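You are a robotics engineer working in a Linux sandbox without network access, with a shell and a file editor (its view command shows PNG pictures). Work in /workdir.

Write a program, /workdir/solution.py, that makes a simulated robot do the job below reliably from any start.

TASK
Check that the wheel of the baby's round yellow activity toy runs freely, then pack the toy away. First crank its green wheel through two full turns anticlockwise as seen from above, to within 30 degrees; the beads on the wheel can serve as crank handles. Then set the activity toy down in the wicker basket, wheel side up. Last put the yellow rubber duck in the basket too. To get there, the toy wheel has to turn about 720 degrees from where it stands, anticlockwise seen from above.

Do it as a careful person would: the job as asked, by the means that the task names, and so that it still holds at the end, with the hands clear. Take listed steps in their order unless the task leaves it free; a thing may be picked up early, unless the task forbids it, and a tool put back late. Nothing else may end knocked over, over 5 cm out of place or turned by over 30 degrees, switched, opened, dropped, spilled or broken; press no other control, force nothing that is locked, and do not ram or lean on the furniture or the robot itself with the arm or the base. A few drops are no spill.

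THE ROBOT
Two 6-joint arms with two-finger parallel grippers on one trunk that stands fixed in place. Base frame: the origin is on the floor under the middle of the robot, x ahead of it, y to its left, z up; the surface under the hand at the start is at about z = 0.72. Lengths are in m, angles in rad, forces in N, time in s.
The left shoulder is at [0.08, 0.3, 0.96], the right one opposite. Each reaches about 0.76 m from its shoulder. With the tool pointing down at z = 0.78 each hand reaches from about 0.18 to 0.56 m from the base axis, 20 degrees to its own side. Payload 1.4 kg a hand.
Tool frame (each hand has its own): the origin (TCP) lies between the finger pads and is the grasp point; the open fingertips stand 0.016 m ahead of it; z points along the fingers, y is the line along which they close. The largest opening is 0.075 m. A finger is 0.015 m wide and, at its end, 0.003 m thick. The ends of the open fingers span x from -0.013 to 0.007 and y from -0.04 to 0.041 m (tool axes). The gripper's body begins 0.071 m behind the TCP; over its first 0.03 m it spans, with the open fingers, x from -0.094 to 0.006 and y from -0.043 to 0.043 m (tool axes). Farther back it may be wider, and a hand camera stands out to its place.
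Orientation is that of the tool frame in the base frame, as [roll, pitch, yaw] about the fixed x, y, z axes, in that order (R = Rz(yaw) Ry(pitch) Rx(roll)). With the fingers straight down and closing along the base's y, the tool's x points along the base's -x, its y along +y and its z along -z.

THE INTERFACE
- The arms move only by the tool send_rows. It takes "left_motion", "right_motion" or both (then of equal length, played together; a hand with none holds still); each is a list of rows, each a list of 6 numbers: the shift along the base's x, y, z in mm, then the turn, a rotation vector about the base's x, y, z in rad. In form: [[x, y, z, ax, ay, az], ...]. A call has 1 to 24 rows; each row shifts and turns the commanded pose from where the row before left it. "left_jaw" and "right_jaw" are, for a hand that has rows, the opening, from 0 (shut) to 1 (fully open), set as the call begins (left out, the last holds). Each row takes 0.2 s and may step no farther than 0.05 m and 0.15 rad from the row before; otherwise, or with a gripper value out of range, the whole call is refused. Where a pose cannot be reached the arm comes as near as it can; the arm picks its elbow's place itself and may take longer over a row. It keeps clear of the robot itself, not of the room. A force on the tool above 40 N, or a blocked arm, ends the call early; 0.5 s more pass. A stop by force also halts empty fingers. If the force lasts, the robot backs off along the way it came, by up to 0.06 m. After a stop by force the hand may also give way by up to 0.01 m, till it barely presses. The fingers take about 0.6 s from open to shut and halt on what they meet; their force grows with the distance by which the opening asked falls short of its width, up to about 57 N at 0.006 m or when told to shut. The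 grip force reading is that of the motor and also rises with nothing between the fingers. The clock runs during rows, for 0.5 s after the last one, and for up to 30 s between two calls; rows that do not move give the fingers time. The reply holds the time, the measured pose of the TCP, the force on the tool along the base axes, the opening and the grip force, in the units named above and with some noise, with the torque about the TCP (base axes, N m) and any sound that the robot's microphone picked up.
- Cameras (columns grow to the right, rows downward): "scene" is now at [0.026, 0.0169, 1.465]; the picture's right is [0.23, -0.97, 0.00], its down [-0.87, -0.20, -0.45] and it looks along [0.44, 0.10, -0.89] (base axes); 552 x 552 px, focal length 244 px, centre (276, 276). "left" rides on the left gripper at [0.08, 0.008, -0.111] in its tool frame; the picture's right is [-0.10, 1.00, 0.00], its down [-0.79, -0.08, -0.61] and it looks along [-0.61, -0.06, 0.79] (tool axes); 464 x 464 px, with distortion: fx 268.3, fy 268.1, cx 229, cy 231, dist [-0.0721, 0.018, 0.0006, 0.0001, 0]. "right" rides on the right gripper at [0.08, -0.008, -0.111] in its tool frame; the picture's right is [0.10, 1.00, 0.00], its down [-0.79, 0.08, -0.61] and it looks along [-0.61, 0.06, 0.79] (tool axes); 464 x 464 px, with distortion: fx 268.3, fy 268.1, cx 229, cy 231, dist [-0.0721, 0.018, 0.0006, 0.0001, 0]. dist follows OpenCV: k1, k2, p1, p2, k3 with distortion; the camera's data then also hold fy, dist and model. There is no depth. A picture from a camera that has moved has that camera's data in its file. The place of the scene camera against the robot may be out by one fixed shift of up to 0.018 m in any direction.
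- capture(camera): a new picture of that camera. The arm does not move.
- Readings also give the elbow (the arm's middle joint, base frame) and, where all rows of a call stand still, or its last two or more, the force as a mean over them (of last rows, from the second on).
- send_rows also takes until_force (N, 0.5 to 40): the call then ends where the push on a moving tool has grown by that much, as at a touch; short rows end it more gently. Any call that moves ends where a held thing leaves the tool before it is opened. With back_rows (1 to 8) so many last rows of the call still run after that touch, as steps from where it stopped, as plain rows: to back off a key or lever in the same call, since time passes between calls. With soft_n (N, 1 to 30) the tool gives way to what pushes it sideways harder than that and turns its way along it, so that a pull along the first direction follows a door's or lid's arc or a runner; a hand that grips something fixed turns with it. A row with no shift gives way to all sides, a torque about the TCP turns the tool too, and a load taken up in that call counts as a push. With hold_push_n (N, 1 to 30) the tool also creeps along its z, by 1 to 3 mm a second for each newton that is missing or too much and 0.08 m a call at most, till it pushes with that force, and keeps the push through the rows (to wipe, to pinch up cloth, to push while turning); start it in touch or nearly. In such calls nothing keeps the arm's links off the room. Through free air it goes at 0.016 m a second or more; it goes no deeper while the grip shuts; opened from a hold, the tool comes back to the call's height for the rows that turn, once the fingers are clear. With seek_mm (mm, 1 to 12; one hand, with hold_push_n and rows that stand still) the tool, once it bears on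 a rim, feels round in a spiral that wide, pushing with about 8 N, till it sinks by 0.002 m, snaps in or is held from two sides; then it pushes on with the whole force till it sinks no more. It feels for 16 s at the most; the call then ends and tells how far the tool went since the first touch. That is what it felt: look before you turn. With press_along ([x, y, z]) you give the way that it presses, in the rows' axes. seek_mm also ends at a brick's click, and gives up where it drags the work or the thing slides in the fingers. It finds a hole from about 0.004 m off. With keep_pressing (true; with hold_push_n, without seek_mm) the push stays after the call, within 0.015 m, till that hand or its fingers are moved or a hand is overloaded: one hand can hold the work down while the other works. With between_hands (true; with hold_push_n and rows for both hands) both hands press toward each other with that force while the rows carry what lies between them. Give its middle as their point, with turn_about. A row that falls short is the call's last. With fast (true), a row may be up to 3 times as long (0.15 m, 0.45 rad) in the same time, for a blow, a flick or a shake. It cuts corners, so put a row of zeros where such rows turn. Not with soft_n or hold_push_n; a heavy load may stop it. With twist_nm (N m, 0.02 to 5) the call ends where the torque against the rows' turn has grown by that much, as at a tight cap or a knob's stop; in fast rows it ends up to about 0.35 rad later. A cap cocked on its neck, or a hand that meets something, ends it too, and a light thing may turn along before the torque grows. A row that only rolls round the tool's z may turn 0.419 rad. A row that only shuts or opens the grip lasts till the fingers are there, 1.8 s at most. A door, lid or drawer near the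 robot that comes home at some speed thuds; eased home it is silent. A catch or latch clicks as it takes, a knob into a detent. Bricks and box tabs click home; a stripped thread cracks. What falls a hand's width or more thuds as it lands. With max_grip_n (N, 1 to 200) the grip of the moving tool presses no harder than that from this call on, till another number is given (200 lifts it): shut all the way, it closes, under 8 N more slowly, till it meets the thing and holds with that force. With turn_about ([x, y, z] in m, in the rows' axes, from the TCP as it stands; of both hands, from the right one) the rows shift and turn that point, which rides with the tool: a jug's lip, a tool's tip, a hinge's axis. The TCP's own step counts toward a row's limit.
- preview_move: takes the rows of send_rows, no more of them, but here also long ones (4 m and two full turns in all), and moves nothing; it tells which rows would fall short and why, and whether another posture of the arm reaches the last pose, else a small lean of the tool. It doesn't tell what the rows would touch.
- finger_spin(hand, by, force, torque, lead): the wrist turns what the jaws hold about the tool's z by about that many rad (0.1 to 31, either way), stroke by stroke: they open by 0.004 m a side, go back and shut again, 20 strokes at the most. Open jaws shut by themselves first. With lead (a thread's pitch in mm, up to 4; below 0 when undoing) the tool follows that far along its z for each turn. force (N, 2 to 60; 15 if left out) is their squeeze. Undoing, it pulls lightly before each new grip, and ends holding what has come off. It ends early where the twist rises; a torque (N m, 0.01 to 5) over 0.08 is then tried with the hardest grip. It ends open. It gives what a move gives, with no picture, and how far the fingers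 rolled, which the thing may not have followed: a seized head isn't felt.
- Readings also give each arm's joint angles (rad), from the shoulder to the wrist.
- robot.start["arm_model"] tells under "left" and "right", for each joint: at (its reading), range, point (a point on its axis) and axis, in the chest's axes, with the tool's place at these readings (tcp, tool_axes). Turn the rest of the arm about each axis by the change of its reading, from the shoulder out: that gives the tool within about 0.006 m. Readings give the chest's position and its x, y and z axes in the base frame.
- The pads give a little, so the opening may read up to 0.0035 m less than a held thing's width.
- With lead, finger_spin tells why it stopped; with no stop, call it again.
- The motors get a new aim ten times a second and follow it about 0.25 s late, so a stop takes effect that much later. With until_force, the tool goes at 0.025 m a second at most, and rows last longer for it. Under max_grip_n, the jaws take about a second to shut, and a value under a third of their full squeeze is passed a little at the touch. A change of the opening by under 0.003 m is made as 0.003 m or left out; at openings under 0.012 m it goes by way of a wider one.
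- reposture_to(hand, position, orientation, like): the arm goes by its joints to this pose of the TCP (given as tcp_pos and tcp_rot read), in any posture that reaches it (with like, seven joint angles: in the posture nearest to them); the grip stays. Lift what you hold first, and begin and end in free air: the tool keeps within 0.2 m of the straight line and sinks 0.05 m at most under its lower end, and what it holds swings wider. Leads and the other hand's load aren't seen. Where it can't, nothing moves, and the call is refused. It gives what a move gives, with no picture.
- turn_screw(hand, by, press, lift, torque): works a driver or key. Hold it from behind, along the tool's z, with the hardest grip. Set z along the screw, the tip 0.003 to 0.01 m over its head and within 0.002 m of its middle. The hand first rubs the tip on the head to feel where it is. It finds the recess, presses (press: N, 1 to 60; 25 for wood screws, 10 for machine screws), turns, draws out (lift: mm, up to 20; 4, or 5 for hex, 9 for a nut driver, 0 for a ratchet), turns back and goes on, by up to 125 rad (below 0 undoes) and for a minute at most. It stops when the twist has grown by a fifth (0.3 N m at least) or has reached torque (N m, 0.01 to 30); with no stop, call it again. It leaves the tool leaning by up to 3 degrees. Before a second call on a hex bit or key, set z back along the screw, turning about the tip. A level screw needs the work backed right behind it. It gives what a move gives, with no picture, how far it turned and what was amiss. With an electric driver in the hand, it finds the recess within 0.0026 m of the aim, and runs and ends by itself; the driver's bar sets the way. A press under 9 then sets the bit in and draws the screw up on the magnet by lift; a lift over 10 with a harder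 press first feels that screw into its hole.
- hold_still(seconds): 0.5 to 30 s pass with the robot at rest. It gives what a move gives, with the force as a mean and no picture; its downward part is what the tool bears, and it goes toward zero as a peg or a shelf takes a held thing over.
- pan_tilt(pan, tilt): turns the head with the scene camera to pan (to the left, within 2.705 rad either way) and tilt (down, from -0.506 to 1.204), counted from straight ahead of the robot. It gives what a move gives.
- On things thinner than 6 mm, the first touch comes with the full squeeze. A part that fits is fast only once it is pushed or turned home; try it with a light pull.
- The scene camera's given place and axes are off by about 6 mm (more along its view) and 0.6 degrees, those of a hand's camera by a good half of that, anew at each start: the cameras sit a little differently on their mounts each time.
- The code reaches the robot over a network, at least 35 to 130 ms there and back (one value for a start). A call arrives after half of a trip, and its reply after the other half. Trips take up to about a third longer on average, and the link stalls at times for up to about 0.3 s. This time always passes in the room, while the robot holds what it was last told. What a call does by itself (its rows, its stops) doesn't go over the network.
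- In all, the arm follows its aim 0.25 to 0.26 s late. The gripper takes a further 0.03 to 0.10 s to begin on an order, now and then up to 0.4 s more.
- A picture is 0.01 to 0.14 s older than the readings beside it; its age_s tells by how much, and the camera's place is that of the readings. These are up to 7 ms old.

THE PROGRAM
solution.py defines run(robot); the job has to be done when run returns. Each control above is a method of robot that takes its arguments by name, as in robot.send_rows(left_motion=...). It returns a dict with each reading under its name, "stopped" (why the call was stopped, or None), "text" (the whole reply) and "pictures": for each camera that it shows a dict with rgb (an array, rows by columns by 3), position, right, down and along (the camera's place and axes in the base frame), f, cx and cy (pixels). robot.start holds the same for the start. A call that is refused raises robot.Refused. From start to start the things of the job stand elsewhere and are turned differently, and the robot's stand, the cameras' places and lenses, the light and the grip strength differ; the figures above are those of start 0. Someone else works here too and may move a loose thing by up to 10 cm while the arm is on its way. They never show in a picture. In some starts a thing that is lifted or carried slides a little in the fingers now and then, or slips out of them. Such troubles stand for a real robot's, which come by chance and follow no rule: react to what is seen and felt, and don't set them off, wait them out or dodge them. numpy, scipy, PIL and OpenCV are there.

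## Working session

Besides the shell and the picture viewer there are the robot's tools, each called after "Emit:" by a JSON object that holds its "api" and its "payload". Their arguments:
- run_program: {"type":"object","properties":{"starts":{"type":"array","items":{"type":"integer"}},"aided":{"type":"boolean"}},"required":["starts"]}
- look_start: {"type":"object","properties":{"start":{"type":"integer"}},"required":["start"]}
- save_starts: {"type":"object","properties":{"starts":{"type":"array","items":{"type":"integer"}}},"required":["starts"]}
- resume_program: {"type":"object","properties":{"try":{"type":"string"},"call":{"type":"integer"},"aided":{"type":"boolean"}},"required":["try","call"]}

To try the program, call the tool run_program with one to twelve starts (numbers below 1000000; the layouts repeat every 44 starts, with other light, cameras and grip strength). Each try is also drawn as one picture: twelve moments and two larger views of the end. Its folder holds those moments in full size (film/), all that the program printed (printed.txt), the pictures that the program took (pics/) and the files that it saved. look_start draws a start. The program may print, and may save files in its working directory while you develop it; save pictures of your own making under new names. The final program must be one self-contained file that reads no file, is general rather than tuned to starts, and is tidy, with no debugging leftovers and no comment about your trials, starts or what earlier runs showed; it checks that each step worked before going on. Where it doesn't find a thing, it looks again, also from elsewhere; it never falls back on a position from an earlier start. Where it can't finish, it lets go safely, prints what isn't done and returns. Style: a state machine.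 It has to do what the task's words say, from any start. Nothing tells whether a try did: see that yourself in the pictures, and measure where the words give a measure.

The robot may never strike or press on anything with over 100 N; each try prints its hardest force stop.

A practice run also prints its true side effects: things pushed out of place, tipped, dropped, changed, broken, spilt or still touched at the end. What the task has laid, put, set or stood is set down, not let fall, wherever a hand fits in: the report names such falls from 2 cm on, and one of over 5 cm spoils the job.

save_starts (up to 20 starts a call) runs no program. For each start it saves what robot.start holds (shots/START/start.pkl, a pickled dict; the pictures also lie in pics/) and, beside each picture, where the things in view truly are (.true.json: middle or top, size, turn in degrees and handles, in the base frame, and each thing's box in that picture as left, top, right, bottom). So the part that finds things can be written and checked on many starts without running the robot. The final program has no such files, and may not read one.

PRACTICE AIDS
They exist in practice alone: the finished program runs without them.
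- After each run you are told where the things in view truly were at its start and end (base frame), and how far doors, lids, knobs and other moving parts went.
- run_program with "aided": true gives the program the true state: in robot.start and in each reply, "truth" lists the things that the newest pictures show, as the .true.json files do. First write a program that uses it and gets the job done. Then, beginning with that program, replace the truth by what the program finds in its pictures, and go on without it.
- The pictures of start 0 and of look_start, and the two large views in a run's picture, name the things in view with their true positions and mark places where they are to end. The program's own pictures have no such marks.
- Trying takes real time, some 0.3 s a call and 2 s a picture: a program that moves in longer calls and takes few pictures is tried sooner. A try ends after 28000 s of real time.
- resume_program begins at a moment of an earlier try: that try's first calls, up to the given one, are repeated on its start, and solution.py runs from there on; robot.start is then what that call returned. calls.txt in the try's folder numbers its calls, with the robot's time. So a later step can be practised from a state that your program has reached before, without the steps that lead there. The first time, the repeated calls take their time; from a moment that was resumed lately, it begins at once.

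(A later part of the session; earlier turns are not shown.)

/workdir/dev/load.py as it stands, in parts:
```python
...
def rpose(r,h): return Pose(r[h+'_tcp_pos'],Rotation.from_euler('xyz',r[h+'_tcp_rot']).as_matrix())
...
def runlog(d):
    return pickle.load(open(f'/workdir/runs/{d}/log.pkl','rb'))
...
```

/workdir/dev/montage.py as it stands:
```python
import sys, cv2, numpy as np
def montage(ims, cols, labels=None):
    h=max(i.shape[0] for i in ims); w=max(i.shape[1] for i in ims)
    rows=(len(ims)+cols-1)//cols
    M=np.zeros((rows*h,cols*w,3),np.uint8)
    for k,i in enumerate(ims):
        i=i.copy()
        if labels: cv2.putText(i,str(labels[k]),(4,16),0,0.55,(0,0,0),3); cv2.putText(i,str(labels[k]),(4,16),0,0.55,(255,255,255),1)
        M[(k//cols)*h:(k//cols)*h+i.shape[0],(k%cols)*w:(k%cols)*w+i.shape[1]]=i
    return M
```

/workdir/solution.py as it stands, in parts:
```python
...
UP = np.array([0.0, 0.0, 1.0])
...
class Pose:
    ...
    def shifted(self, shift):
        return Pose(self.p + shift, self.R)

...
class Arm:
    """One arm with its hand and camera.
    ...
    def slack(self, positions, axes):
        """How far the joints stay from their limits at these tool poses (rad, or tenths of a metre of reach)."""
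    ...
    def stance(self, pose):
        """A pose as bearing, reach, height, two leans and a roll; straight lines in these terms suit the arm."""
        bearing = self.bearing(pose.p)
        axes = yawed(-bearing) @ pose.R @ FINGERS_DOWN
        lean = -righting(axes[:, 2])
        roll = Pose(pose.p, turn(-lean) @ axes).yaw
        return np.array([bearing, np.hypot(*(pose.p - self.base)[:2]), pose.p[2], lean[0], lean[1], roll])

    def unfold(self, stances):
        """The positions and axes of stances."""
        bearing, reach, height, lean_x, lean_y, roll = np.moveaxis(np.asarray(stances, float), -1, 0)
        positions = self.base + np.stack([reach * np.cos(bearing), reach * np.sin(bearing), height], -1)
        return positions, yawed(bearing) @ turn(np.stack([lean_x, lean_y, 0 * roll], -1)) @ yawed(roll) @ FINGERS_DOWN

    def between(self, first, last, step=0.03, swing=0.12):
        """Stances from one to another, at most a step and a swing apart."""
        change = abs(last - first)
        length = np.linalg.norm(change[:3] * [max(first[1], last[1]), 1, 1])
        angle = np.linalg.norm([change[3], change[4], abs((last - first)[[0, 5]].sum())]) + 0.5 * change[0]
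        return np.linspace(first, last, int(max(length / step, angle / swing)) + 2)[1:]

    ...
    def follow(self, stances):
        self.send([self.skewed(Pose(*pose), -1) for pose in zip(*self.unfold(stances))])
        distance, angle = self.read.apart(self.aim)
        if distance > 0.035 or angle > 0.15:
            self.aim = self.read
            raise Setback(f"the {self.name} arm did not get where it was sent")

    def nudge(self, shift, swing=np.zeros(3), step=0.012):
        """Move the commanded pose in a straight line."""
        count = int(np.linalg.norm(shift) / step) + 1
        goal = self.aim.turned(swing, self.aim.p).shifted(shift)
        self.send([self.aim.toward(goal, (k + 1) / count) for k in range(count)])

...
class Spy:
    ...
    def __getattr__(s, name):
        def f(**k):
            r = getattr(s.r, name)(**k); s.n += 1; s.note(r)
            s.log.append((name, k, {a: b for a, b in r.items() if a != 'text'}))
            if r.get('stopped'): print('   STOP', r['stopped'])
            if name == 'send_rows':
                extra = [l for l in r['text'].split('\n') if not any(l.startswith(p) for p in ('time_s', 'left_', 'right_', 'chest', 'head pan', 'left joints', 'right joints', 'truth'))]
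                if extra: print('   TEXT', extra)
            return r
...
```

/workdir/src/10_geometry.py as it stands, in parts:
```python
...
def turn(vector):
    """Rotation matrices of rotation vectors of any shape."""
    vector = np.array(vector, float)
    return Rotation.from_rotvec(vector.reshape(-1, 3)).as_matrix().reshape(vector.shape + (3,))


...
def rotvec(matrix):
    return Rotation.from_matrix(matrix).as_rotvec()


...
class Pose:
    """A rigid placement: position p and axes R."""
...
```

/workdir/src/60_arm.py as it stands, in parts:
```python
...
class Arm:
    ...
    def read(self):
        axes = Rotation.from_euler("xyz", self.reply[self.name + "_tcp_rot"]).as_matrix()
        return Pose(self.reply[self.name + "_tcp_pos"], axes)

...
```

View /workdir/runs/006_start4/film.png

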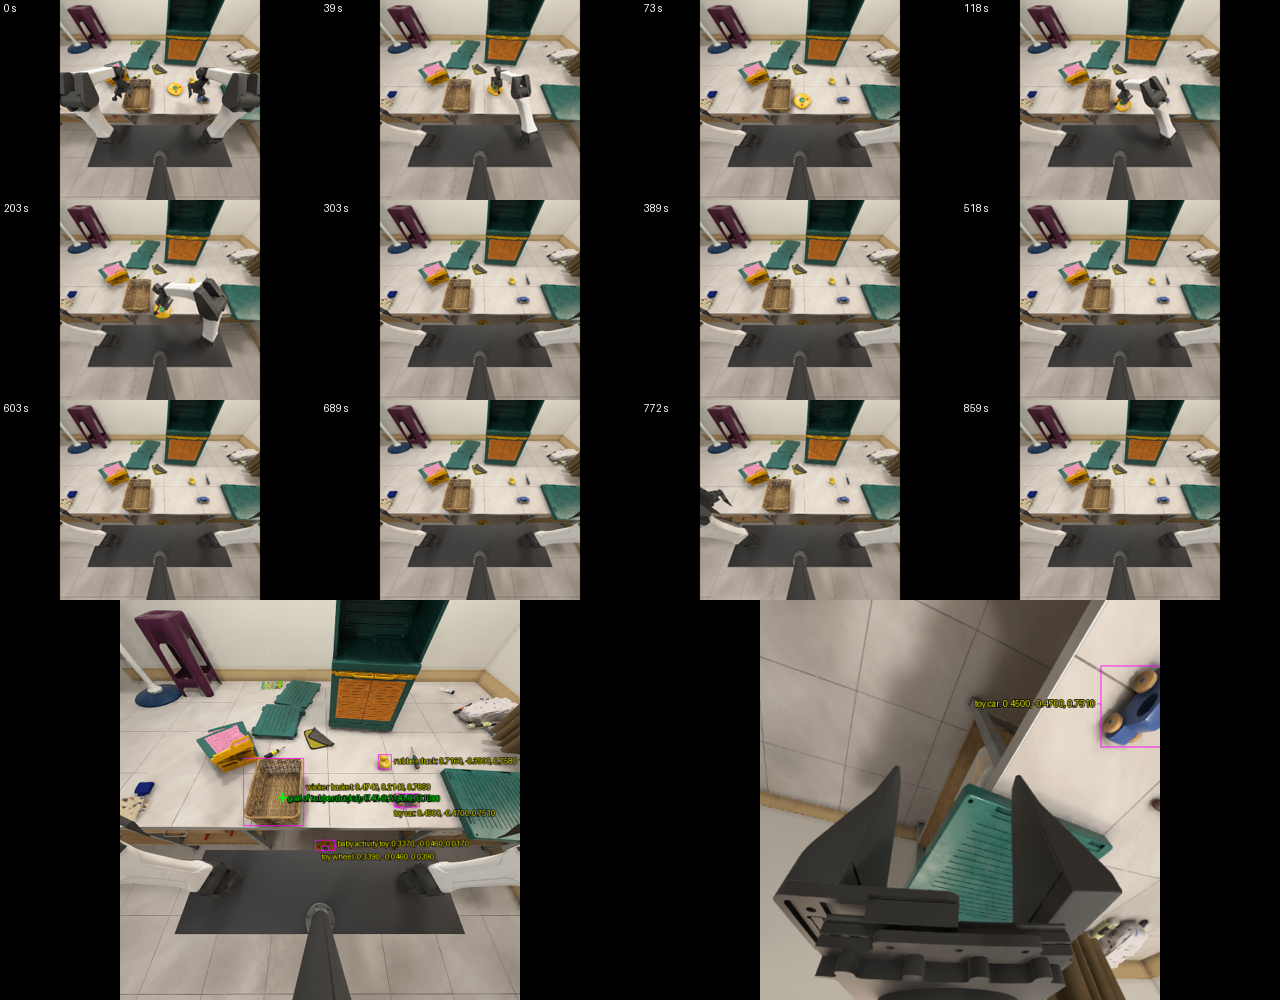

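```bash
cd /workdir && cat > dev/t_crank.py <<'E'
exec(open('/workdir/dev/load.py').read())
d=sys.argv[1]; start,log,V=runlog(d)
a,b=int(sys.argv[2]),int(sys.argv[3])
aim={h:rpose(start,h) for h in ('left','right')}
for n,(name,k,r) in enumerate(log):
    if name!='send_rows': continue
    for h in aim:
        for row in k.get(h+'_motion',[]):
            aim[h]=Pose(aim[h].p+np.array(row[:3])/1000,turn(np.array(row[3:]))@aim[h].R)
        if h+'_motion' in k and a<=n+1<=b:
            rd=rpose(r,h); T={t['name']:t for t in r.get('truth',[])}
            print(n+1,h,len(k[h+'_motion']),k.get(h+'_jaw'),'read',rd.p,'read-aim',(1000*(rd.p-aim[h].p)).round(1),np.degrees(rotvec(rd.R@aim[h].R.T)).round(1),'F',r[h+'_ft_force'],'gap',r[h+'_finger_gap'],'q',np.round(r[h+'_joint angles'],2))
E
python3 dev/t_crank.py 006_start4 72 110; echo; python3 dev/t_crank.py 006_start7 20 60
```

```text
72 right 2 None read [ 0.4408 -0.0281  0.7705] read-aim [-10.6   4.8  20.8] [ 1.1 -2.  -0.7] F [-7.5, -2.9, 1.9] gap 0.0711 q [0.58 1.04 0.   1.09 1.04 1.7  1.28]
73 right 1 None read [ 0.4405 -0.0273  0.7706] read-aim [-11.9   4.4  20.3] [ 1.1 -1.6 -0.8] F [-1.3, -0.3, 1.8] gap 0.0708 q [0.58 1.04 0.   1.09 1.04 1.7  1.28]
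74 right 1 None read [ 0.4409 -0.0275  0.7707] read-aim [-12.9   3.9  19.8] [ 1.1 -1.3 -0.9] F [2.3, 1.0, 3.1] gap 0.0708 q [0.58 1.04 0.   1.09 1.04 1.7  1.28]
75 right 1 None read [ 0.441  -0.0275  0.7705] read-aim [-13.7   3.3  19.2] [ 1.1 -1.  -0.9] F [-2.2, -1.0, 2.4] gap 0.0708 q [0.58 1.04 0.   1.09 1.04 1.7  1.28]
76 right 1 None read [ 0.4409 -0.0272  0.7706] read-aim [-14.6   3.1  18.6] [ 1.1 -0.7 -0.6] F [-0.9, 0.1, 1.4] gap 0.0708 q [0.58 1.04 0.   1.09 1.04 1.7  1.27]
77 right 1 None read [ 0.4409 -0.0272  0.7704] read-aim [-15.6   2.8  17.8] [ 1.  -0.5 -0.3] F [-6.1, -5.2, 1.1] gap 0.0708 q [0.58 1.04 0.   1.09 1.04 1.7  1.27]
78 right 1 None read [ 0.4433 -0.0268  0.7704] read-aim [-14.1   3.   17.1] [ 1.  -0.9 -0.1] F [0.2, 0.4, 1.7] gap 0.0711 q [0.58 1.04 0.   1.09 1.03 1.71 1.27]
80 right 1 0.0 read [ 0.4433 -0.0266  0.7704] read-aim [-14.1   3.2  17.1] [ 1.  -0.9 -0.3] F [3.0, 1.7, 2.0] gap 0.0557 q [0.58 1.04 0.   1.09 1.03 1.71 1.28]
81 right 24 None read [ 0.433  -0.0282  0.7834] read-aim [-10.3   0.9  11.8] [ 0.1  2.  -1.4] F [-0.4, -1.2, -0.9] gap 0.0557 q [ 0.66  1.03  0.    1.05  1.06  1.44 -0.87]
82 right 9 None read [ 0.4325 -0.0272  0.7769] read-aim [-11.9   2.    7.4] [-1.4  2.2 -1.4] F [-0.6, -1.1, -2.2] gap 0.0557 q [ 0.68  1.03  0.    1.08  1.16  1.43 -1.75]
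83 right 1 None read [ 0.4202 -0.0278  0.7835] read-aim [-12.3  -0.6   6.6] [-1.8  2.3 -0.8] F [-7.1, -5.4, -0.6] gap 0.0557 q [ 0.69  1.03  0.    1.06  1.23  1.43 -1.72]
84 right 1 0.9466666666666667 read [ 0.4205 -0.027   0.7849] read-aim [-12.    0.2   8. ] [-1.8  2.1 -0.9] F [-0.5, -0.5, -0.5] gap 0.0708 q [ 0.69  1.03  0.    1.05  1.24  1.43 -1.72]
85 right 5 None read [ 0.4164 -0.0282  0.8464] read-aim [-16.3   1.5  -2.2] [-2.2  2.6 -1. ] F [0.8, 0.2, -2.2] gap 0.0708 q [ 0.69  1.04  0.    0.8   1.54  1.42 -1.7 ]
87 right 1 None read [ 0.4028 -0.0272  0.8494] read-aim [-13.6   1.    3. ] [-1.6  1.6 -0.6] F [-2.9, -1.5, -2.1] gap 0.0708 q [ 0.72  0.96  0.    0.94  1.46  1.42 -1.66]
88 right 24 None read [ 0.3944 -0.0179  0.8509] read-aim [-15.3   4.8   2.8] [ 1.  -0.4 -0.3] F [7.3, 5.6, -0.5] gap 0.0708 q [0.65 0.81 0.   1.19 1.16 1.67 1.11]
89 right 2 None read [ 0.3943 -0.0177  0.8506] read-aim [-14.7   4.6   2.9] [ 0.9 -0.8 -0.5] F [3.3, 1.8, 0.5] gap 0.0708 q [0.65 0.75 0.   1.29 1.1  1.69 1.36]
90 right 1 None read [ 0.394  -0.019   0.8462] read-aim [-15.    3.3   5.6] [ 0.8 -0.8 -0.7] F [3.0, 2.5, 0.9] gap 0.0708 q [0.65 0.75 0.   1.31 1.08 1.69 1.36]
91 right 1 0.9466666666666667 read [ 0.3941 -0.0191  0.8463] read-aim [-14.9   3.2   5.7] [ 0.8 -0.8 -0.7] F [2.9, 1.8, 0.2] gap 0.0708 q [0.65 0.75 0.   1.31 1.08 1.69 1.36]
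93 right 5 None read [ 0.4106 -0.0239  0.8007] read-aim [-15.    5.8  10.7] [ 1.2 -1.3 -0.8] F [2.3, 3.1, -0.5] gap 0.0708 q [0.62 0.88 0.   1.27 1.01 1.71 1.32]
94 right 1 None read [ 0.4125 -0.0265  0.7972] read-aim [-13.2   5.9  12.1] [ 1.5 -1.7 -1. ] F [2.8, 3.8, 0.6] gap 0.0708 q [0.62 0.88 0.   1.27 1.   1.71 1.31]
96 right 2 None read [ 0.4118 -0.0297  0.777 ] read-aim [-13.7   5.4  12. ] [ 1.2 -1.5 -0.8] F [-4.7, -2.7, 1.7] gap 0.0708 q [0.61 0.92 0.   1.29 0.96 1.71 1.3 ]
98 right 1 None read [ 0.4145 -0.0284  0.7734] read-aim [-11.4   6.1  14.1] [ 1.3 -1.8 -0.7] F [-1.5, -0.7, 0.4] gap 0.0708 q [0.61 0.93 0.   1.29 0.94 1.71 1.3 ]
99 right 1 None read [ 0.413  -0.0291  0.7701] read-aim [-10.6   6.   12.9] [ 1.3 -1.9 -0.5] F [0.2, -1.2, 2.4] gap 0.0708 q [0.61 0.93 0.   1.31 0.93 1.71 1.31]
100 right 1 None read [ 0.4123 -0.0304  0.7702] read-aim [-10.5   4.7  11.8] [ 1.3 -1.9 -0.5] F [-5.4, -2.8, 1.5] gap 0.0708 q [0.61 0.93 0.   1.3  0.94 1.71 1.31]
101 right 1 None read [ 0.4119 -0.0302  0.7704] read-aim [-10.8   3.5  10.9] [ 1.2 -1.9 -0.6] F [-3.6, -2.4, 0.7] gap 0.0708 q [0.61 0.93 0.   1.3  0.94 1.71 1.31]
102 right 1 None read [ 0.4114 -0.0296  0.771 ] read-aim [-11.6   3.   10.6] [ 1.  -1.7 -0.7] F [4.1, 3.0, 0.4] gap 0.0708 q [0.61 0.93 0.   1.3  0.94 1.71 1.31]
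104 right 1 0.0 read [ 0.4111 -0.0293  0.7709] read-aim [-11.9   3.3  10.5] [ 1.1 -1.6 -0.7] F [-0.2, 0.2, 0.4] gap 0.0557 q [0.61 0.93 0.   1.3  0.94 1.7  1.31]
105 right 24 None read [ 0.4021 -0.0316  0.7787] read-aim [-12.9   1.    6.6] [ 0.2  1.7 -1.6] F [-6.0, -4.2, 0.4] gap 0.0557 q [ 0.69  0.92  0.    1.3   0.92  1.45 -0.83]
106 right 9 None read [ 0.4056 -0.028   0.7751] read-aim [-10.9   2.8   5.2] [-0.9  1.  -1.4] F [4.6, 4.0, -0.3] gap 0.0557 q [ 0.71  0.91  0.    1.32  1.01  1.44 -1.7 ]
107 right 1 None read [ 0.3972 -0.0238  0.776 ] read-aim [-8.4  4.2  0.9] [-0.6  0.5 -0.7] F [3.4, 2.2, -3.1] gap 0.0557 q [ 0.74  0.91  0.    1.32  1.02  1.44 -1.67]
108 right 1 0.9466666666666667 read [ 0.3943 -0.0264  0.7772] read-aim [-11.3   1.6   2.1] [-1.2  1.2 -0.7] F [4.0, 2.6, -1.4] gap 0.0705 q [ 0.74  0.9   0.    1.32  1.04  1.44 -1.67]
109 right 5 None read [ 0.3876 -0.0292  0.8405] read-aim [-15.9   1.3  -0.9] [-1.7  1.9 -0.8] F [2.7, 1.7, -1.4] gap 0.0705 q [ 0.74  0.84  0.    1.19  1.28  1.43 -1.66]

20 right 1 None read [ 0.388 -0.036  0.774] read-aim [2.9 1.4 6.2] [ 0.5 -0.6 -0.2] F [-0.1, 0.6, 1.0] gap 0.0709 q [0.57 0.81 0.   1.53 0.76 1.53 1.09]
22 right 1 0.0 read [ 0.3881 -0.0361  0.7739] read-aim [3.  1.3 6.1] [ 0.5 -0.6 -0.2] F [-2.9, -2.8, 2.7] gap 0.0556 q [0.57 0.81 0.   1.53 0.76 1.53 1.09]
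23 right 24 None read [ 0.3905 -0.0397  0.7725] read-aim [ 1.3 -1.7  1.5] [-0.3 -0.1 -0.9] F [4.8, 4.9, 0.1] gap 0.0556 q [ 0.74  0.83  0.    1.49  0.79  1.54 -0.99]
24 right 7 None read [ 0.3937 -0.0387  0.7732] read-aim [ 3.7 -1.   1.3] [-0.3 -0.5 -0.8] F [4.2, 3.7, 0.5] gap 0.0556 q [ 0.76  0.74  0.    1.66  0.7   1.55 -1.67]
25 right 1 None read [ 0.394  -0.0394  0.7731] read-aim [ 0.3 -0.7 -0.1] [-0.2 -0.2 -0.2] F [-0.2, -0.9, 0.0] gap 0.0556 q [ 0.76  0.74  0.    1.66  0.7   1.55 -1.67]
26 right 1 0.9466666666666667 read [ 0.3941 -0.0393  0.7732] read-aim [ 0.4 -0.6  0. ] [-0.1 -0.3 -0.2] F [1.1, 0.3, -0.9] gap 0.0707 q [ 0.76  0.74  0.    1.66  0.7   1.55 -1.67]
27 right 5 None read [ 0.3918 -0.043   0.8298] read-aim [-1.5 -4.4 -8.4] [-0.7  0.8  0. ] F [-1.1, -1.4, -3.7] gap 0.0707 q [ 0.76  0.64  0.    1.58  0.9   1.55 -1.67]
29 right 24 None read [ 0.3915 -0.0373  0.8336] read-aim [-1.5  2.1 -4.4] [-0.6  0.6  0.4] F [4.5, 3.7, -0.6] gap 0.0707 q [0.57 0.76 0.   1.37 0.99 1.54 0.96]
30 right 7 None read [ 0.3922 -0.0393  0.8357] read-aim [-1.2 -0.9 -5.8] [-0.6  0.5  0.2] F [-0.9, 0.2, -0.2] gap 0.0707 q [0.55 0.62 0.   1.61 0.89 1.54 1.77]
31 right 1 0.9466666666666667 read [ 0.3921 -0.0392  0.8358] read-aim [-1.3 -0.8 -5.7] [-0.6  0.5  0.2] F [2.0, 1.5, -2.0] gap 0.0707 q [0.55 0.62 0.   1.61 0.89 1.54 1.77]
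33 right 3 None read [ 0.3993 -0.038   0.8097] read-aim [1.3 1.  3.6] [-0.1 -0.6 -0.2] F [-2.8, -1.2, 1.2] gap 0.0707 q [0.54 0.66 0.   1.65 0.77 1.53 1.77]
34 right 1 None read [ 0.3959 -0.04    0.7997] read-aim [0.5 0.8 2.9] [-0.1 -0.7 -0.3] F [-3.9, -1.3, 0.7] gap 0.0707 q [0.54 0.68 0.   1.66 0.77 1.53 1.77]
36 right 2 None read [ 0.3976 -0.0369  0.7825] read-aim [2.  3.7 4.9] [ 0.4 -0.7 -0.1] F [3.7, 1.7, 1.1] gap 0.0707 q [0.55 0.73 0.   1.66 0.71 1.53 1.76]
37 right 1 None read [ 0.3958 -0.0396  0.7798] read-aim [1.7 3.9 4.1] [ 0.5 -0.4  0.1] F [-2.4, -0.1, 2.2] gap 0.0707 q [0.54 0.73 0.   1.67 0.71 1.53 1.76]
39 right 1 None read [ 0.3962 -0.0395  0.7749] read-aim [2.3 3.8 4.6] [ 0.8 -0.4  0. ] F [0.3, 0.0, 1.8] gap 0.0707 q [0.54 0.73 0.   1.68 0.68 1.53 1.77]
41 right 1 0.0 read [ 0.3961 -0.0397  0.7748] read-aim [2.2 3.6 4.5] [ 0.7 -0.4  0. ] F [-1.8, -1.3, 1.6] gap 0.056 q [0.54 0.73 0.   1.68 0.68 1.53 1.77]
42 right 24 None read [ 0.3974 -0.0412  0.7723] read-aim [1.5 0.2 1.4] [ 0.2  0.2 -0.8] F [3.7, 2.2, 0.8] gap 0.056 q [ 0.67  0.92  0.    1.33  0.86  1.53 -0.35]
43 right 9 None read [ 0.398  -0.0421  0.7723] read-aim [ 1.2 -0.6  1.3] [-0.1  0.1 -0.9] F [-1.3, -1.2, 0.6] gap 0.056 q [ 0.74  0.82  0.    1.51  0.78  1.54 -1.17]
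44 right 1 None read [ 0.3982 -0.0425  0.7724] read-aim [ 0.2 -0.4  0.1] [-0.1 -0.1 -0.1] F [0.1, 0.5, 0.1] gap 0.056 q [ 0.74  0.82  0.    1.51  0.78  1.54 -1.17]
45 right 1 0.9466666666666667 read [ 0.3983 -0.0427  0.7721] read-aim [ 0.3 -0.6 -0.2] [-0.1 -0.1 -0.1] F [0.8, 0.4, 0.1] gap 0.0709 q [ 0.73  0.82  0.    1.51  0.78  1.54 -1.17]
46 right 5 None read [ 0.3957 -0.0462  0.8293] read-aim [-2.6 -4.  -7.8] [-0.7  0.8  0. ] F [-0.9, -0.9, -1.6] gap 0.0709 q [ 0.73  0.73  0.    1.43  0.97  1.54 -1.17]
48 right 24 None read [ 0.3964 -0.0411  0.8345] read-aim [-1.   0.6 -5.6] [-0.6  0.7  0.6] F [-1.2, 0.9, -0.1] gap 0.0709 q [0.54 0.69 0.   1.49 0.94 1.54 1.4 ]
49 right 3 None read [ 0.3966 -0.0411  0.8366] read-aim [-1.   0.1 -5. ] [-0.6  0.5  0.3] F [7.2, 4.2, -1.7] gap 0.0709 q [0.54 0.63 0.   1.58 0.9  1.54 1.76]
50 right 1 0.9466666666666667 read [ 0.3967 -0.0415  0.8364] read-aim [-0.9 -0.3 -5.2] [-0.6  0.5  0.3] F [4.5, 2.6, -0.6] gap 0.0709 q [0.54 0.63 0.   1.58 0.9  1.54 1.76]
52 right 4 None read [ 0.4032 -0.0412  0.8106] read-aim [1.8 0.6 5.2] [ 0.2 -0.6 -0.1] F [-1.8, -1.1, 1.7] gap 0.0709 q [0.53 0.66 0.   1.65 0.77 1.53 1.76]
53 right 1 None read [ 0.3999 -0.0429  0.7998] read-aim [ 1.2 -0.2  4.7] [ 0.2 -0.5 -0.2] F [-5.0, -2.5, 1.7] gap 0.0709 q [0.53 0.69 0.   1.65 0.77 1.53 1.76]
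55 right 2 None read [ 0.4023 -0.0399  0.7813] read-aim [3.3 1.6 5.6] [ 0.4 -0.6 -0.3] F [-0.6, -0.2, 1.2] gap 0.0709 q [0.53 0.74 0.   1.65 0.72 1.53 1.76]
56 right 1 None read [ 0.4001 -0.0414  0.7799] read-aim [3.1 1.8 5.1] [ 0.4 -0.4 -0.3] F [-1.1, 0.1, 1.2] gap 0.0709 q [0.53 0.74 0.   1.66 0.72 1.53 1.76]
58 right 1 None read [ 0.3994 -0.0409  0.7754] read-aim [3.4 1.7 6. ] [ 0.4 -0.3 -0.2] F [1.0, 0.5, 2.6] gap 0.0709 q [0.54 0.74 0.   1.66 0.7  1.54 1.76]
59 right 1 None read [ 0.3993 -0.0408  0.7754] read-aim [3.6 1.7 6.9] [ 0.4 -0.2 -0.1] F [-0.4, -0.5, 0.9] gap 0.0709 q [0.54 0.74 0.   1.66 0.7  1.53 1.76]
60 right 1 None read [ 0.3993 -0.0411  0.7734] read-aim [3.7 1.4 5.8] [ 0.5 -0.2 -0.1] F [0.1, -0.3, 2.2] gap 0.0709 q [0.54 0.74 0.   1.67 0.69 1.54 1.76]
```

```bash
cd /workdir && head -12 runs/006_start12/printed.txt | cut -c1-600; python3 dev/t_crank.py 006_start12 1 6; python3 - <<'E'
exec(open('/workdir/dev/load.py').read())
for i in range(20):
    s=pickle.load(open(f'shots/{i}/start.pkl','rb'))
    print(i,s['left_tcp_pos'],s['left_tcp_rot'],s['left_joint angles'],s['right_tcp_pos'],s['head pan, tilt'])
print(s['arm_model']['left'])
E
python3 dev/t_crank.py 006_start4 10 20
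```

```text
[  0    0.0] survey
   TEXT ["left hand out of reach, approached as far as the arm can: row 1 (row 1: the arm would meet the robot's body; short by 0.012 m and 0.07 rad)"]
Setback: the left arm did not get where it was sent
[  1    0.9] recover
[  1    0.9] survey
   TEXT ["left hand out of reach, approached as far as the arm can: row 1 (row 1: the arm would meet the robot's body; short by 0.014 m and 0.087 rad)"]
Setback: the left arm did not get where it was sent
[  2    1.7] recover
[  2    1.7] survey
   TEXT ["left hand out of reach, approached as far as the arm can: row 1 (row 1: the arm would meet the robot's body; short by 0.013 m and 0.087 rad)"]
Setback: the left arm did not get where it was sent
[  3    2.5] recover
1 left 19 None read [0.2463 0.3135 0.8766] read-aim [  88.5 -238.3 -113.4] [ 30.  -31.9 -81. ] F [-1.3, -0.5, -1.4] gap 0.0749 q [ 0.   -0.89  0.    2.85  0.48  1.58 -0.28]
2 left 19 None read [0.2463 0.3135 0.8766] read-aim [ 176.9 -476.5 -226.8] [-57.2  60.9 154.7] F [-0.1, -0.6, -0.8] gap 0.0749 q [ 0.   -0.89  0.    2.85  0.48  1.58 -0.28]
3 left 19 None read [0.2463 0.3136 0.8766] read-aim [ 265.4 -714.7 -340.2] [-27.3  29.   73.7] F [-1.0, -0.3, -0.3] gap 0.0749 q [ 0.   -0.89  0.    2.85  0.48  1.58 -0.28]
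4 left 19 None read [0.2463 0.3136 0.8766] read-aim [ 353.9 -952.8 -453.6] [ 2.7 -2.9 -7.3] F [-1.4, -1.0, -0.4] gap 0.0749 q [ 0.   -0.89  0.    2.85  0.48  1.58 -0.28]
5 left 19 None read [0.2464 0.3136 0.8767] read-aim [  442.4 -1191.   -566.9] [ 32.7 -34.8 -88.3] F [-0.7, -0.5, -0.4] gap 0.0749 q [ 0.   -0.89  0.    2.85  0.48  1.58 -0.28]
6 left 19 None read [0.2464 0.3136 0.8767] read-aim [  531.  -1429.1  -680.2] [-54.5  58.  147.4] F [-0.4, -0.6, 0.1] gap 0.0749 q [ 0.   -0.89  0.    2.85  0.48  1.58 -0.28]
0 [0.3971, 0.3002, 0.8846] [3.136, 0.002, 3.135] [0.002, 0.466, 0.0, 1.628, 1.044, 1.576, -0.005] [0.3982, -0.2991, 0.8862] [0.23, 1.098]
1 [0.3971, 0.298, 0.8849] [-3.136, 0.0, 3.131] [0.003, 0.466, 0.0, 1.628, 1.047, 1.566, -0.007] [0.3978, -0.2978, 0.8845] [0.058, 1.002]
2 [0.394, 0.3003, 0.8918] [3.134, -0.012, 3.133] [0.003, 0.459, 0.0, 1.613, 1.082, 1.578, -0.005] [0.3961, -0.2974, 0.8841] [0.162, 0.988]
3 [0.398, 0.2993, 0.8847] [-3.133, 0.003, 3.138] [-0.002, 0.466, 0.0, 1.628, 1.042, 1.562, -0.005] [0.3989, -0.2996, 0.886] [0.236, 0.908]
4 [0.3936, 0.3018, 0.8882] [3.135, -0.016, 3.14] [-0.002, 0.464, 0.0, 1.62, 1.072, 1.578, -0.003] [0.3945, -0.299, 0.8843] [0.005, 1.051]
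5 [0.3971, 0.2991, 0.8849] [-3.135, 0.002, 3.138] [0.0, 0.468, 0.0, 1.628, 1.045, 1.564, -0.005] [0.3982, -0.3024, 0.8855] [0.386, 1.131]
6 [0.3972, 0.3007, 0.8848] [-3.135, 0.0, -3.14] [-0.005, 0.468, 0.0, 1.627, 1.047, 1.564, -0.005] [0.3974, -0.2974, 0.8842] [0.154, 1.021]
7 [0.395, 0.2999, 0.8921] [3.133, -0.009, 3.133] [0.005, 0.461, 0.0, 1.609, 1.08, 1.58, -0.003] [0.398, -0.3002, 0.8845] [0.265, 1.107]
8 [0.3985, 0.2977, 0.886] [-3.135, 0.007, 3.135] [0.003, 0.464, 0.0, 1.625, 1.044, 1.564, -0.003] [0.3974, -0.303, 0.8846] [0.22, 0.944]
9 [0.3975, 0.3002, 0.8853] [-3.135, 0.004, 3.14] [-0.003, 0.466, 0.0, 1.627, 1.045, 1.564, -0.005] [0.3976, -0.302, 0.8847] [-0.44, 1.028]
10 [0.3971, 0.2998, 0.8855] [3.135, 0.0, 3.131] [0.005, 0.466, 0.0, 1.627, 1.049, 1.578, -0.005] [0.3982, -0.2992, 0.8847] [0.26, 1.121]
11 [0.3967, 0.303, 0.8846] [3.136, 0.0, -3.14] [-0.005, 0.468, 0.0, 1.628, 1.045, 1.576, -0.003] [0.3993, -0.3006, 0.8854] [0.239, 1.169]
12 [0.2466, 0.3134, 0.8773] [2.901, 0.668, 2.775] [0.003, -0.895, 0.0, 2.855, 0.478, 1.581, -0.281] [0.2482, -0.3134, 0.8789] [0.218, 1.049]
13 [0.3988, 0.3018, 0.8848] [3.137, 0.009, 3.138] [-0.002, 0.466, 0.0, 1.627, 1.038, 1.576, -0.005] [0.3978, -0.3025, 0.8859] [0.215, 1.114]
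14 [0.3981, 0.2976, 0.8854] [-3.135, 0.005, 3.133] [0.003, 0.466, 0.0, 1.627, 1.044, 1.564, -0.003] [0.3971, -0.2998, 0.8845] [-0.396, 1.115]
15 [0.3984, 0.3022, 0.8845] [3.136, 0.005, 3.14] [-0.003, 0.466, 0.0, 1.627, 1.042, 1.576, -0.005] [0.3967, -0.2994, 0.8856] [0.117, 0.944]
16 [0.3986, 0.2993, 0.885] [3.136, 0.009, 3.131] [0.005, 0.464, 0.0, 1.628, 1.04, 1.576, -0.005] [0.3964, -0.2998, 0.8843] [0.113, 1.189]
17 [0.395, 0.2997, 0.885] [3.134, -0.007, 3.133] [0.003, 0.466, 0.0, 1.63, 1.052, 1.578, -0.003] [0.3971, -0.3005, 0.8854] [0.3, 1.159]
18 [0.3974, 0.299, 0.885] [-3.135, 0.002, 3.134] [0.002, 0.466, 0.0, 1.628, 1.045, 1.564, -0.005] [0.3964, -0.2976, 0.8845] [0.133, 1.129]
19 [0.3948, 0.2982, 0.8848] [-3.135, -0.009, 3.135] [0.002, 0.468, 0.0, 1.628, 1.054, 1.564, -0.003] [0.3967, -0.3028, 0.8856] [0.297, 1.026]
{'at': [0.00227, 0.46775, 0.0, 1.62839, 1.05488, 1.56382, -0.00419], 'range': [[-2.58309, 3.01942], [-1.53589, 2.05949], [0.0, 0.0], [0.03491, 3.05433], [-1.53589, 1.53589], [0.03491, 3.10669], [-2.05949, 2.05949]], 'point': [[0.06, 0.3, -0.0409], [0.08, 0.2999, 0.0], [0.08, 0.2999, 0.0], [0.199, 0.2997, 0.2357], [0.4411, 0.2991, 0.1647], [0.4799, 0.2991, 0.0903], [0.44, 0.2989, 0.0554]], 'axis': [[0.0, 0.0, -1.0], [0.0022, 1.0, 0.0], [0.0, 0.0, 0.0], [0.0022, 1.0, 0.0], [0.0022, 1.0, 0.0], [1.0, -0.0022, -0.0094], [0.0094, 0.007, 0.9999]], 'slides': [False, False, False, False, False, False, False], 'tcp': [0.3948, 0.2983, -0.0752], 'tool_axes': [[-0.9999, 0.0064, 0.0094], [0.0063, 1.0, -0.0071], [-0.0094, -0.007, -0.9999]]}
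10 right 1 None read [ 0.5829 -0.1636  0.8356] read-aim [-1.5 -0.3  4.6] [ 0.5 -0.1  0.1] F [2.8, 0.6, 0.4] gap 0.0751 q [0.3  1.09 0.   0.74 1.07 1.91 0.95]
11 right 1 0.9466666666666667 read [ 0.5831 -0.1639  0.8354] read-aim [-1.3 -0.6  4.4] [ 0.4 -0.2  0.2] F [-4.1, -1.4, -0.3] gap 0.0711 q [0.3  1.09 0.   0.74 1.06 1.91 0.95]
13 right 4 None read [ 0.5873 -0.1685  0.792 ] read-aim [-8.8  1.4  5.2] [0.6 0.3 0. ] F [3.3, 0.8, -0.6] gap 0.0711 q [0.29 1.4  0.   0.29 1.3  1.93 0.95]
14 right 1 None read [ 0.5959 -0.1665  0.7986] read-aim [-7.8  5.4 12.5] [ 1.4 -1.3 -0.1] F [-1.2, -0.2, 0.6] gap 0.0711 q [0.29 1.4  0.   0.28 1.27 1.93 0.95]
15 right 1 None read [ 0.5974 -0.1671  0.8033] read-aim [-5.2  8.7 24.6] [ 2.  -3.5 -0.4] F [-2.0, -1.2, 2.2] gap 0.0711 q [0.29 1.39 0.   0.27 1.28 1.94 0.95]
17 right 5 None read [ 0.5577 -0.1512  0.861 ] read-aim [-16.5  -0.2  -0.7] [ 0.7  0.6 -0.3] F [-3.9, -1.7, -3.3] gap 0.0711 q [0.34 1.03 0.   0.74 1.19 1.94 1.  ]
18 right 2 None read [ 0.5568 -0.1685  0.8401] read-aim [-12.    2.8  17.2] [ 1.3 -1.6 -0.5] F [-11.0, -3.3, -0.8] gap 0.0711 q [0.3  0.96 0.   0.96 0.99 1.88 0.78]
19 right 1 0.9466666666666667 read [ 0.5577 -0.1684  0.8408] read-aim [-11.1   2.9  17.9] [ 1.4 -1.8 -0.5] F [-5.6, -1.1, -0.1] gap 0.0711 q [0.3  0.96 0.   0.95 0.99 1.88 0.78]
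```

View /workdir/runs/006_start12/film.png

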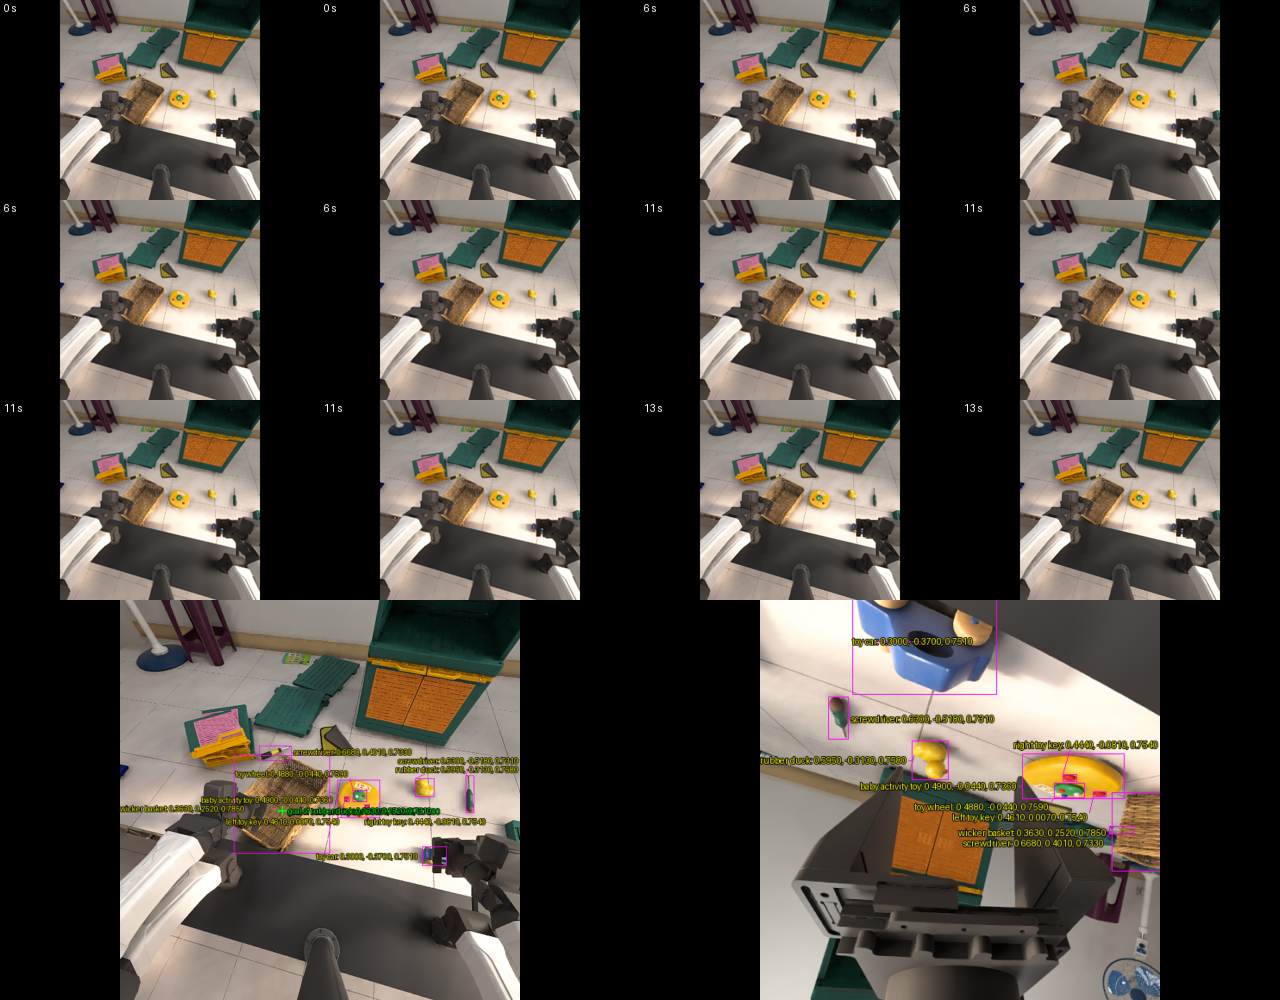

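```bash
cd /workdir && cat > dev/e4.py <<'E'

np.set_printoptions(precision=3, suppress=True, linewidth=200, legacy='1.25')
def extra(r): return [l for l in r['text'].split('\n') if not any(l.startswith(p) for p in ('time_s', 'left_', 'right_', 'chest', 'head pan', 'left joints', 'right joints', 'truth'))]
def run(robot):
    arm = Arm(robot, 'left')
    print('stance', arm.stance(arm.tool))
    def prev(goal):
        row = np.r_[1000*(goal.p-arm.aim.p), rotvec(goal.R@arm.aim.R.T)].tolist()
        r = robot.preview_move(left_motion=[row]); return r
    for sh in ([0,0,0.1],[0.05,0,0.1],[0.1,0,0.1],[0.1,0,0],[-0.02,0,0.05],[-0.02,0,0.0],[0,0.05,0.05]):
        r = prev(arm.aim.shifted(sh)); print(sh, {k:v for k,v in r.items()})
    arm.nudge(np.array([0.06,0,0.1]), step=0.03); print(arm.read.p, extra(arm.reply))
    arm.follow(arm.between(arm.stance(arm.tool), np.array([0.6,0.3,0.99,0,0,0]))); print(arm.read.p - arm.aim.p, extra(arm.reply))
    # map the body limit
    for lean in (0, -0.35, -0.7):
        for z in (0.8, 0.88, 0.96, 1.04):
            out = []
            for reach in (0.12, 0.16, 0.2, 0.24, 0.28):
                g = Pose(*arm.unfold([0.6, reach, z, 0, lean, 0]))
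                t = prev(g)['text']
                out.append(('BODY' if 'body' in t else 'joint' if 'joint' in t else 'ok' if 'short' not in t else 'far') + '/%.2f' % arm.slack(g.p, g.R))
            print(lean, z, out)
    # desync on purpose, then resync
    def show(tag): print(tag, 'read-aim', 1000*(arm.read.p-arm.aim.p), np.degrees(rotvec(arm.read.R@arm.aim.R.T)), arm.reply['time_s'], arm.reply['stopped'], extra(arm.reply))
    def wiggle():
        for d in (0.03,-0.03): arm.nudge(d*UP); show(' wiggle')
    show('before'); wiggle()
    arm.aim = arm.aim.shifted([0.01,0.01,-0.015]); show('desync'); wiggle()
    goal = arm.read
    arm.reply = robot.reposture_to(hand='left', position=goal.p.tolist(), orientation=Rotation.from_matrix(goal.R).as_euler('xyz').tolist(), like=arm.reply['left_joint angles'])
    arm.aim = goal; show('resync'); print(arm.reply['text']); wiggle()
    arm.aim = arm.aim.shifted([0.01,0.01,-0.015]); show('desync')
    arm.reply = robot.hold_still(seconds=0.5); show('hold'); wiggle()
E
cat src/*.py dev/e4.py > solution.py
```

```text
(no output)
```

Emit:
{"api": "run_program", "payload": {"starts": [12]}}

```text
start 12: the program crashed; ended at 2 s after 9 calls; force stops 0; side effects: none; picture: runs/007_start12/film.png
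truly, at the start (base frame, m): toy wheel middle [0.488, -0.044, 0.759], turned to 0.0 degrees (shut 0.0, open 180.0); baby activity toy middle [0.49, -0.044, 0.736], turned -101.0 degrees; wicker basket top [0.363, 0.252, 0.728], turned -19.0 degrees; rubber duck middle [0.595, -0.313, 0.758], turned 82.0 degrees; wicker basket middle [0.363, 0.252, 0.785], turned -19.0 degrees; toy car middle [0.3, -0.37, 0.751], turned -90.0 degrees; right toy key middle [0.444, -0.081, 0.754], slid to -0.0 (shut 0.0, open 0.003); left toy key middle [0.461, 0.007, 0.754], slid to -0.0 (shut 0.0, open 0.003); screwdriver middle [0.63, -0.518, 0.731], turned 84.0 degrees; screwdriver middle [0.668, 0.401, 0.733], turned 42.0 degrees
truly, at the end (base frame, m): toy wheel middle [0.488, -0.044, 0.759], turned to 0.0 degrees (shut 0.0, open 180.0); baby activity toy middle [0.49, -0.044, 0.736], turned -101.0 degrees; wicker basket top [0.363, 0.252, 0.728], turned -19.0 degrees; rubber duck middle [0.595, -0.313, 0.758], turned 82.0 degrees; wicker basket middle [0.363, 0.252, 0.785], turned -19.0 degrees; toy car middle [0.3, -0.37, 0.751], turned -90.0 degrees; right toy key middle [0.444, -0.081, 0.754], slid to -0.0 (shut 0.0, open 0.003); left toy key middle [0.461, 0.007, 0.754], slid to -0.0 (shut 0.0, open 0.003); screwdriver middle [0.63, -0.518, 0.731], turned 84.0 degrees; screwdriver middle [0.668, 0.401, 0.733], turned 42.0 degrees
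truly, parts that move: toy wheel turns from 0 (shut) to 180 (open) degrees: 0 at the start, 0 to 0 on the way, 0 at the end; right toy key slides from 0 (shut) to 3 (open) mm: -0 at the start, -0 to -0 on the way, -0 at the end; left toy key slides from 0 (shut) to 3 (open) mm: -0 at the start, -0 to -0 on the way, -0 at the end
t': "left hand would fall short: row 1 (row 1: the arm would meet the robot's body; short by 0.139 m and 0.0 rad; another posture of the arm reaches the last pose)", 'left hand would fall short': "row 1 (row 1: the arm would meet the robot's body; short by 0.139 m and 0.0 rad; another posture of the arm reaches the last pose)", 'pictures': {}}
[0.1, 0, 0] {'stopped': None, 'text': 'every row is in reach', 'every row is in reach': '', 'pictures': {}}
[-0.02, 0, 0.05] {'stopped': None, 'text': "left hand would fall short: row 1 (row 1: the arm would meet the robot's body; short by 0.053 m and 0.0 rad; no clear posture reaches the last pose from here; it does with the tool turned by [-0.192, 0.07, -0.157] rad about the base axes)", 'left hand would fall short': "row 1 (row 1: the arm would meet the robot's body; short by 0.053 m and 0.0 rad; no clear posture reaches the last pose from here; it does with the tool turned by [-0.192, 0.07, -0.157] rad about the base axes)", 'pictures': {}}
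[-0.02, 0, 0.0] {'stopped': None, 'text': "left hand would fall short: row 1 (row 1: the arm would meet the robot's body; short by 0.014 m and 0.0 rad; no clear posture reaches the last pose from here; it does with the tool turned by [-0.192, 0.07, -0.157] rad about the base axes)", 'left hand would fall short': "row 1 (row 1: the arm would meet the robot's body; short by 0.014 m and 0.0 rad; no clear posture reaches the last pose from here; it does with the tool turned by [-0.192, 0.07, -0.157] rad about the base axes)", 'pictures': {}}
[0, 0.05, 0.05] {'stopped': None, 'text': 'every row is in reach', 'every row is in reach': '', 'pictures': {}}
[0.246 0.313 0.877] ["left hand out of reach, approached as far as the arm can: row 1 (row 1: the arm would meet the robot's body; short by 0.028 m and 0.0 rad)"]
Traceback (most recent call last):
  File "solution.py", line 1530, in run
    arm.follow(arm.between(arm.stance(arm.tool), np.array([0.6,0.3,0.99,0,0,0]))); print(arm.read.p - arm.aim.p, extra(arm.reply))
    ~~~~~~~~~~^^^^^^^^^^^^^^^^^^^^^^^^^^^^^^^^^^^^^^^^^^^^^^^^^^^^^^^^^^^^^^^^^^^
  File "solution.py", line 962, in follow
    raise Setback(f"the {self.name} arm did not get where it was sent")
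<run_path>.Setback: the left arm did not get where it was sent
```

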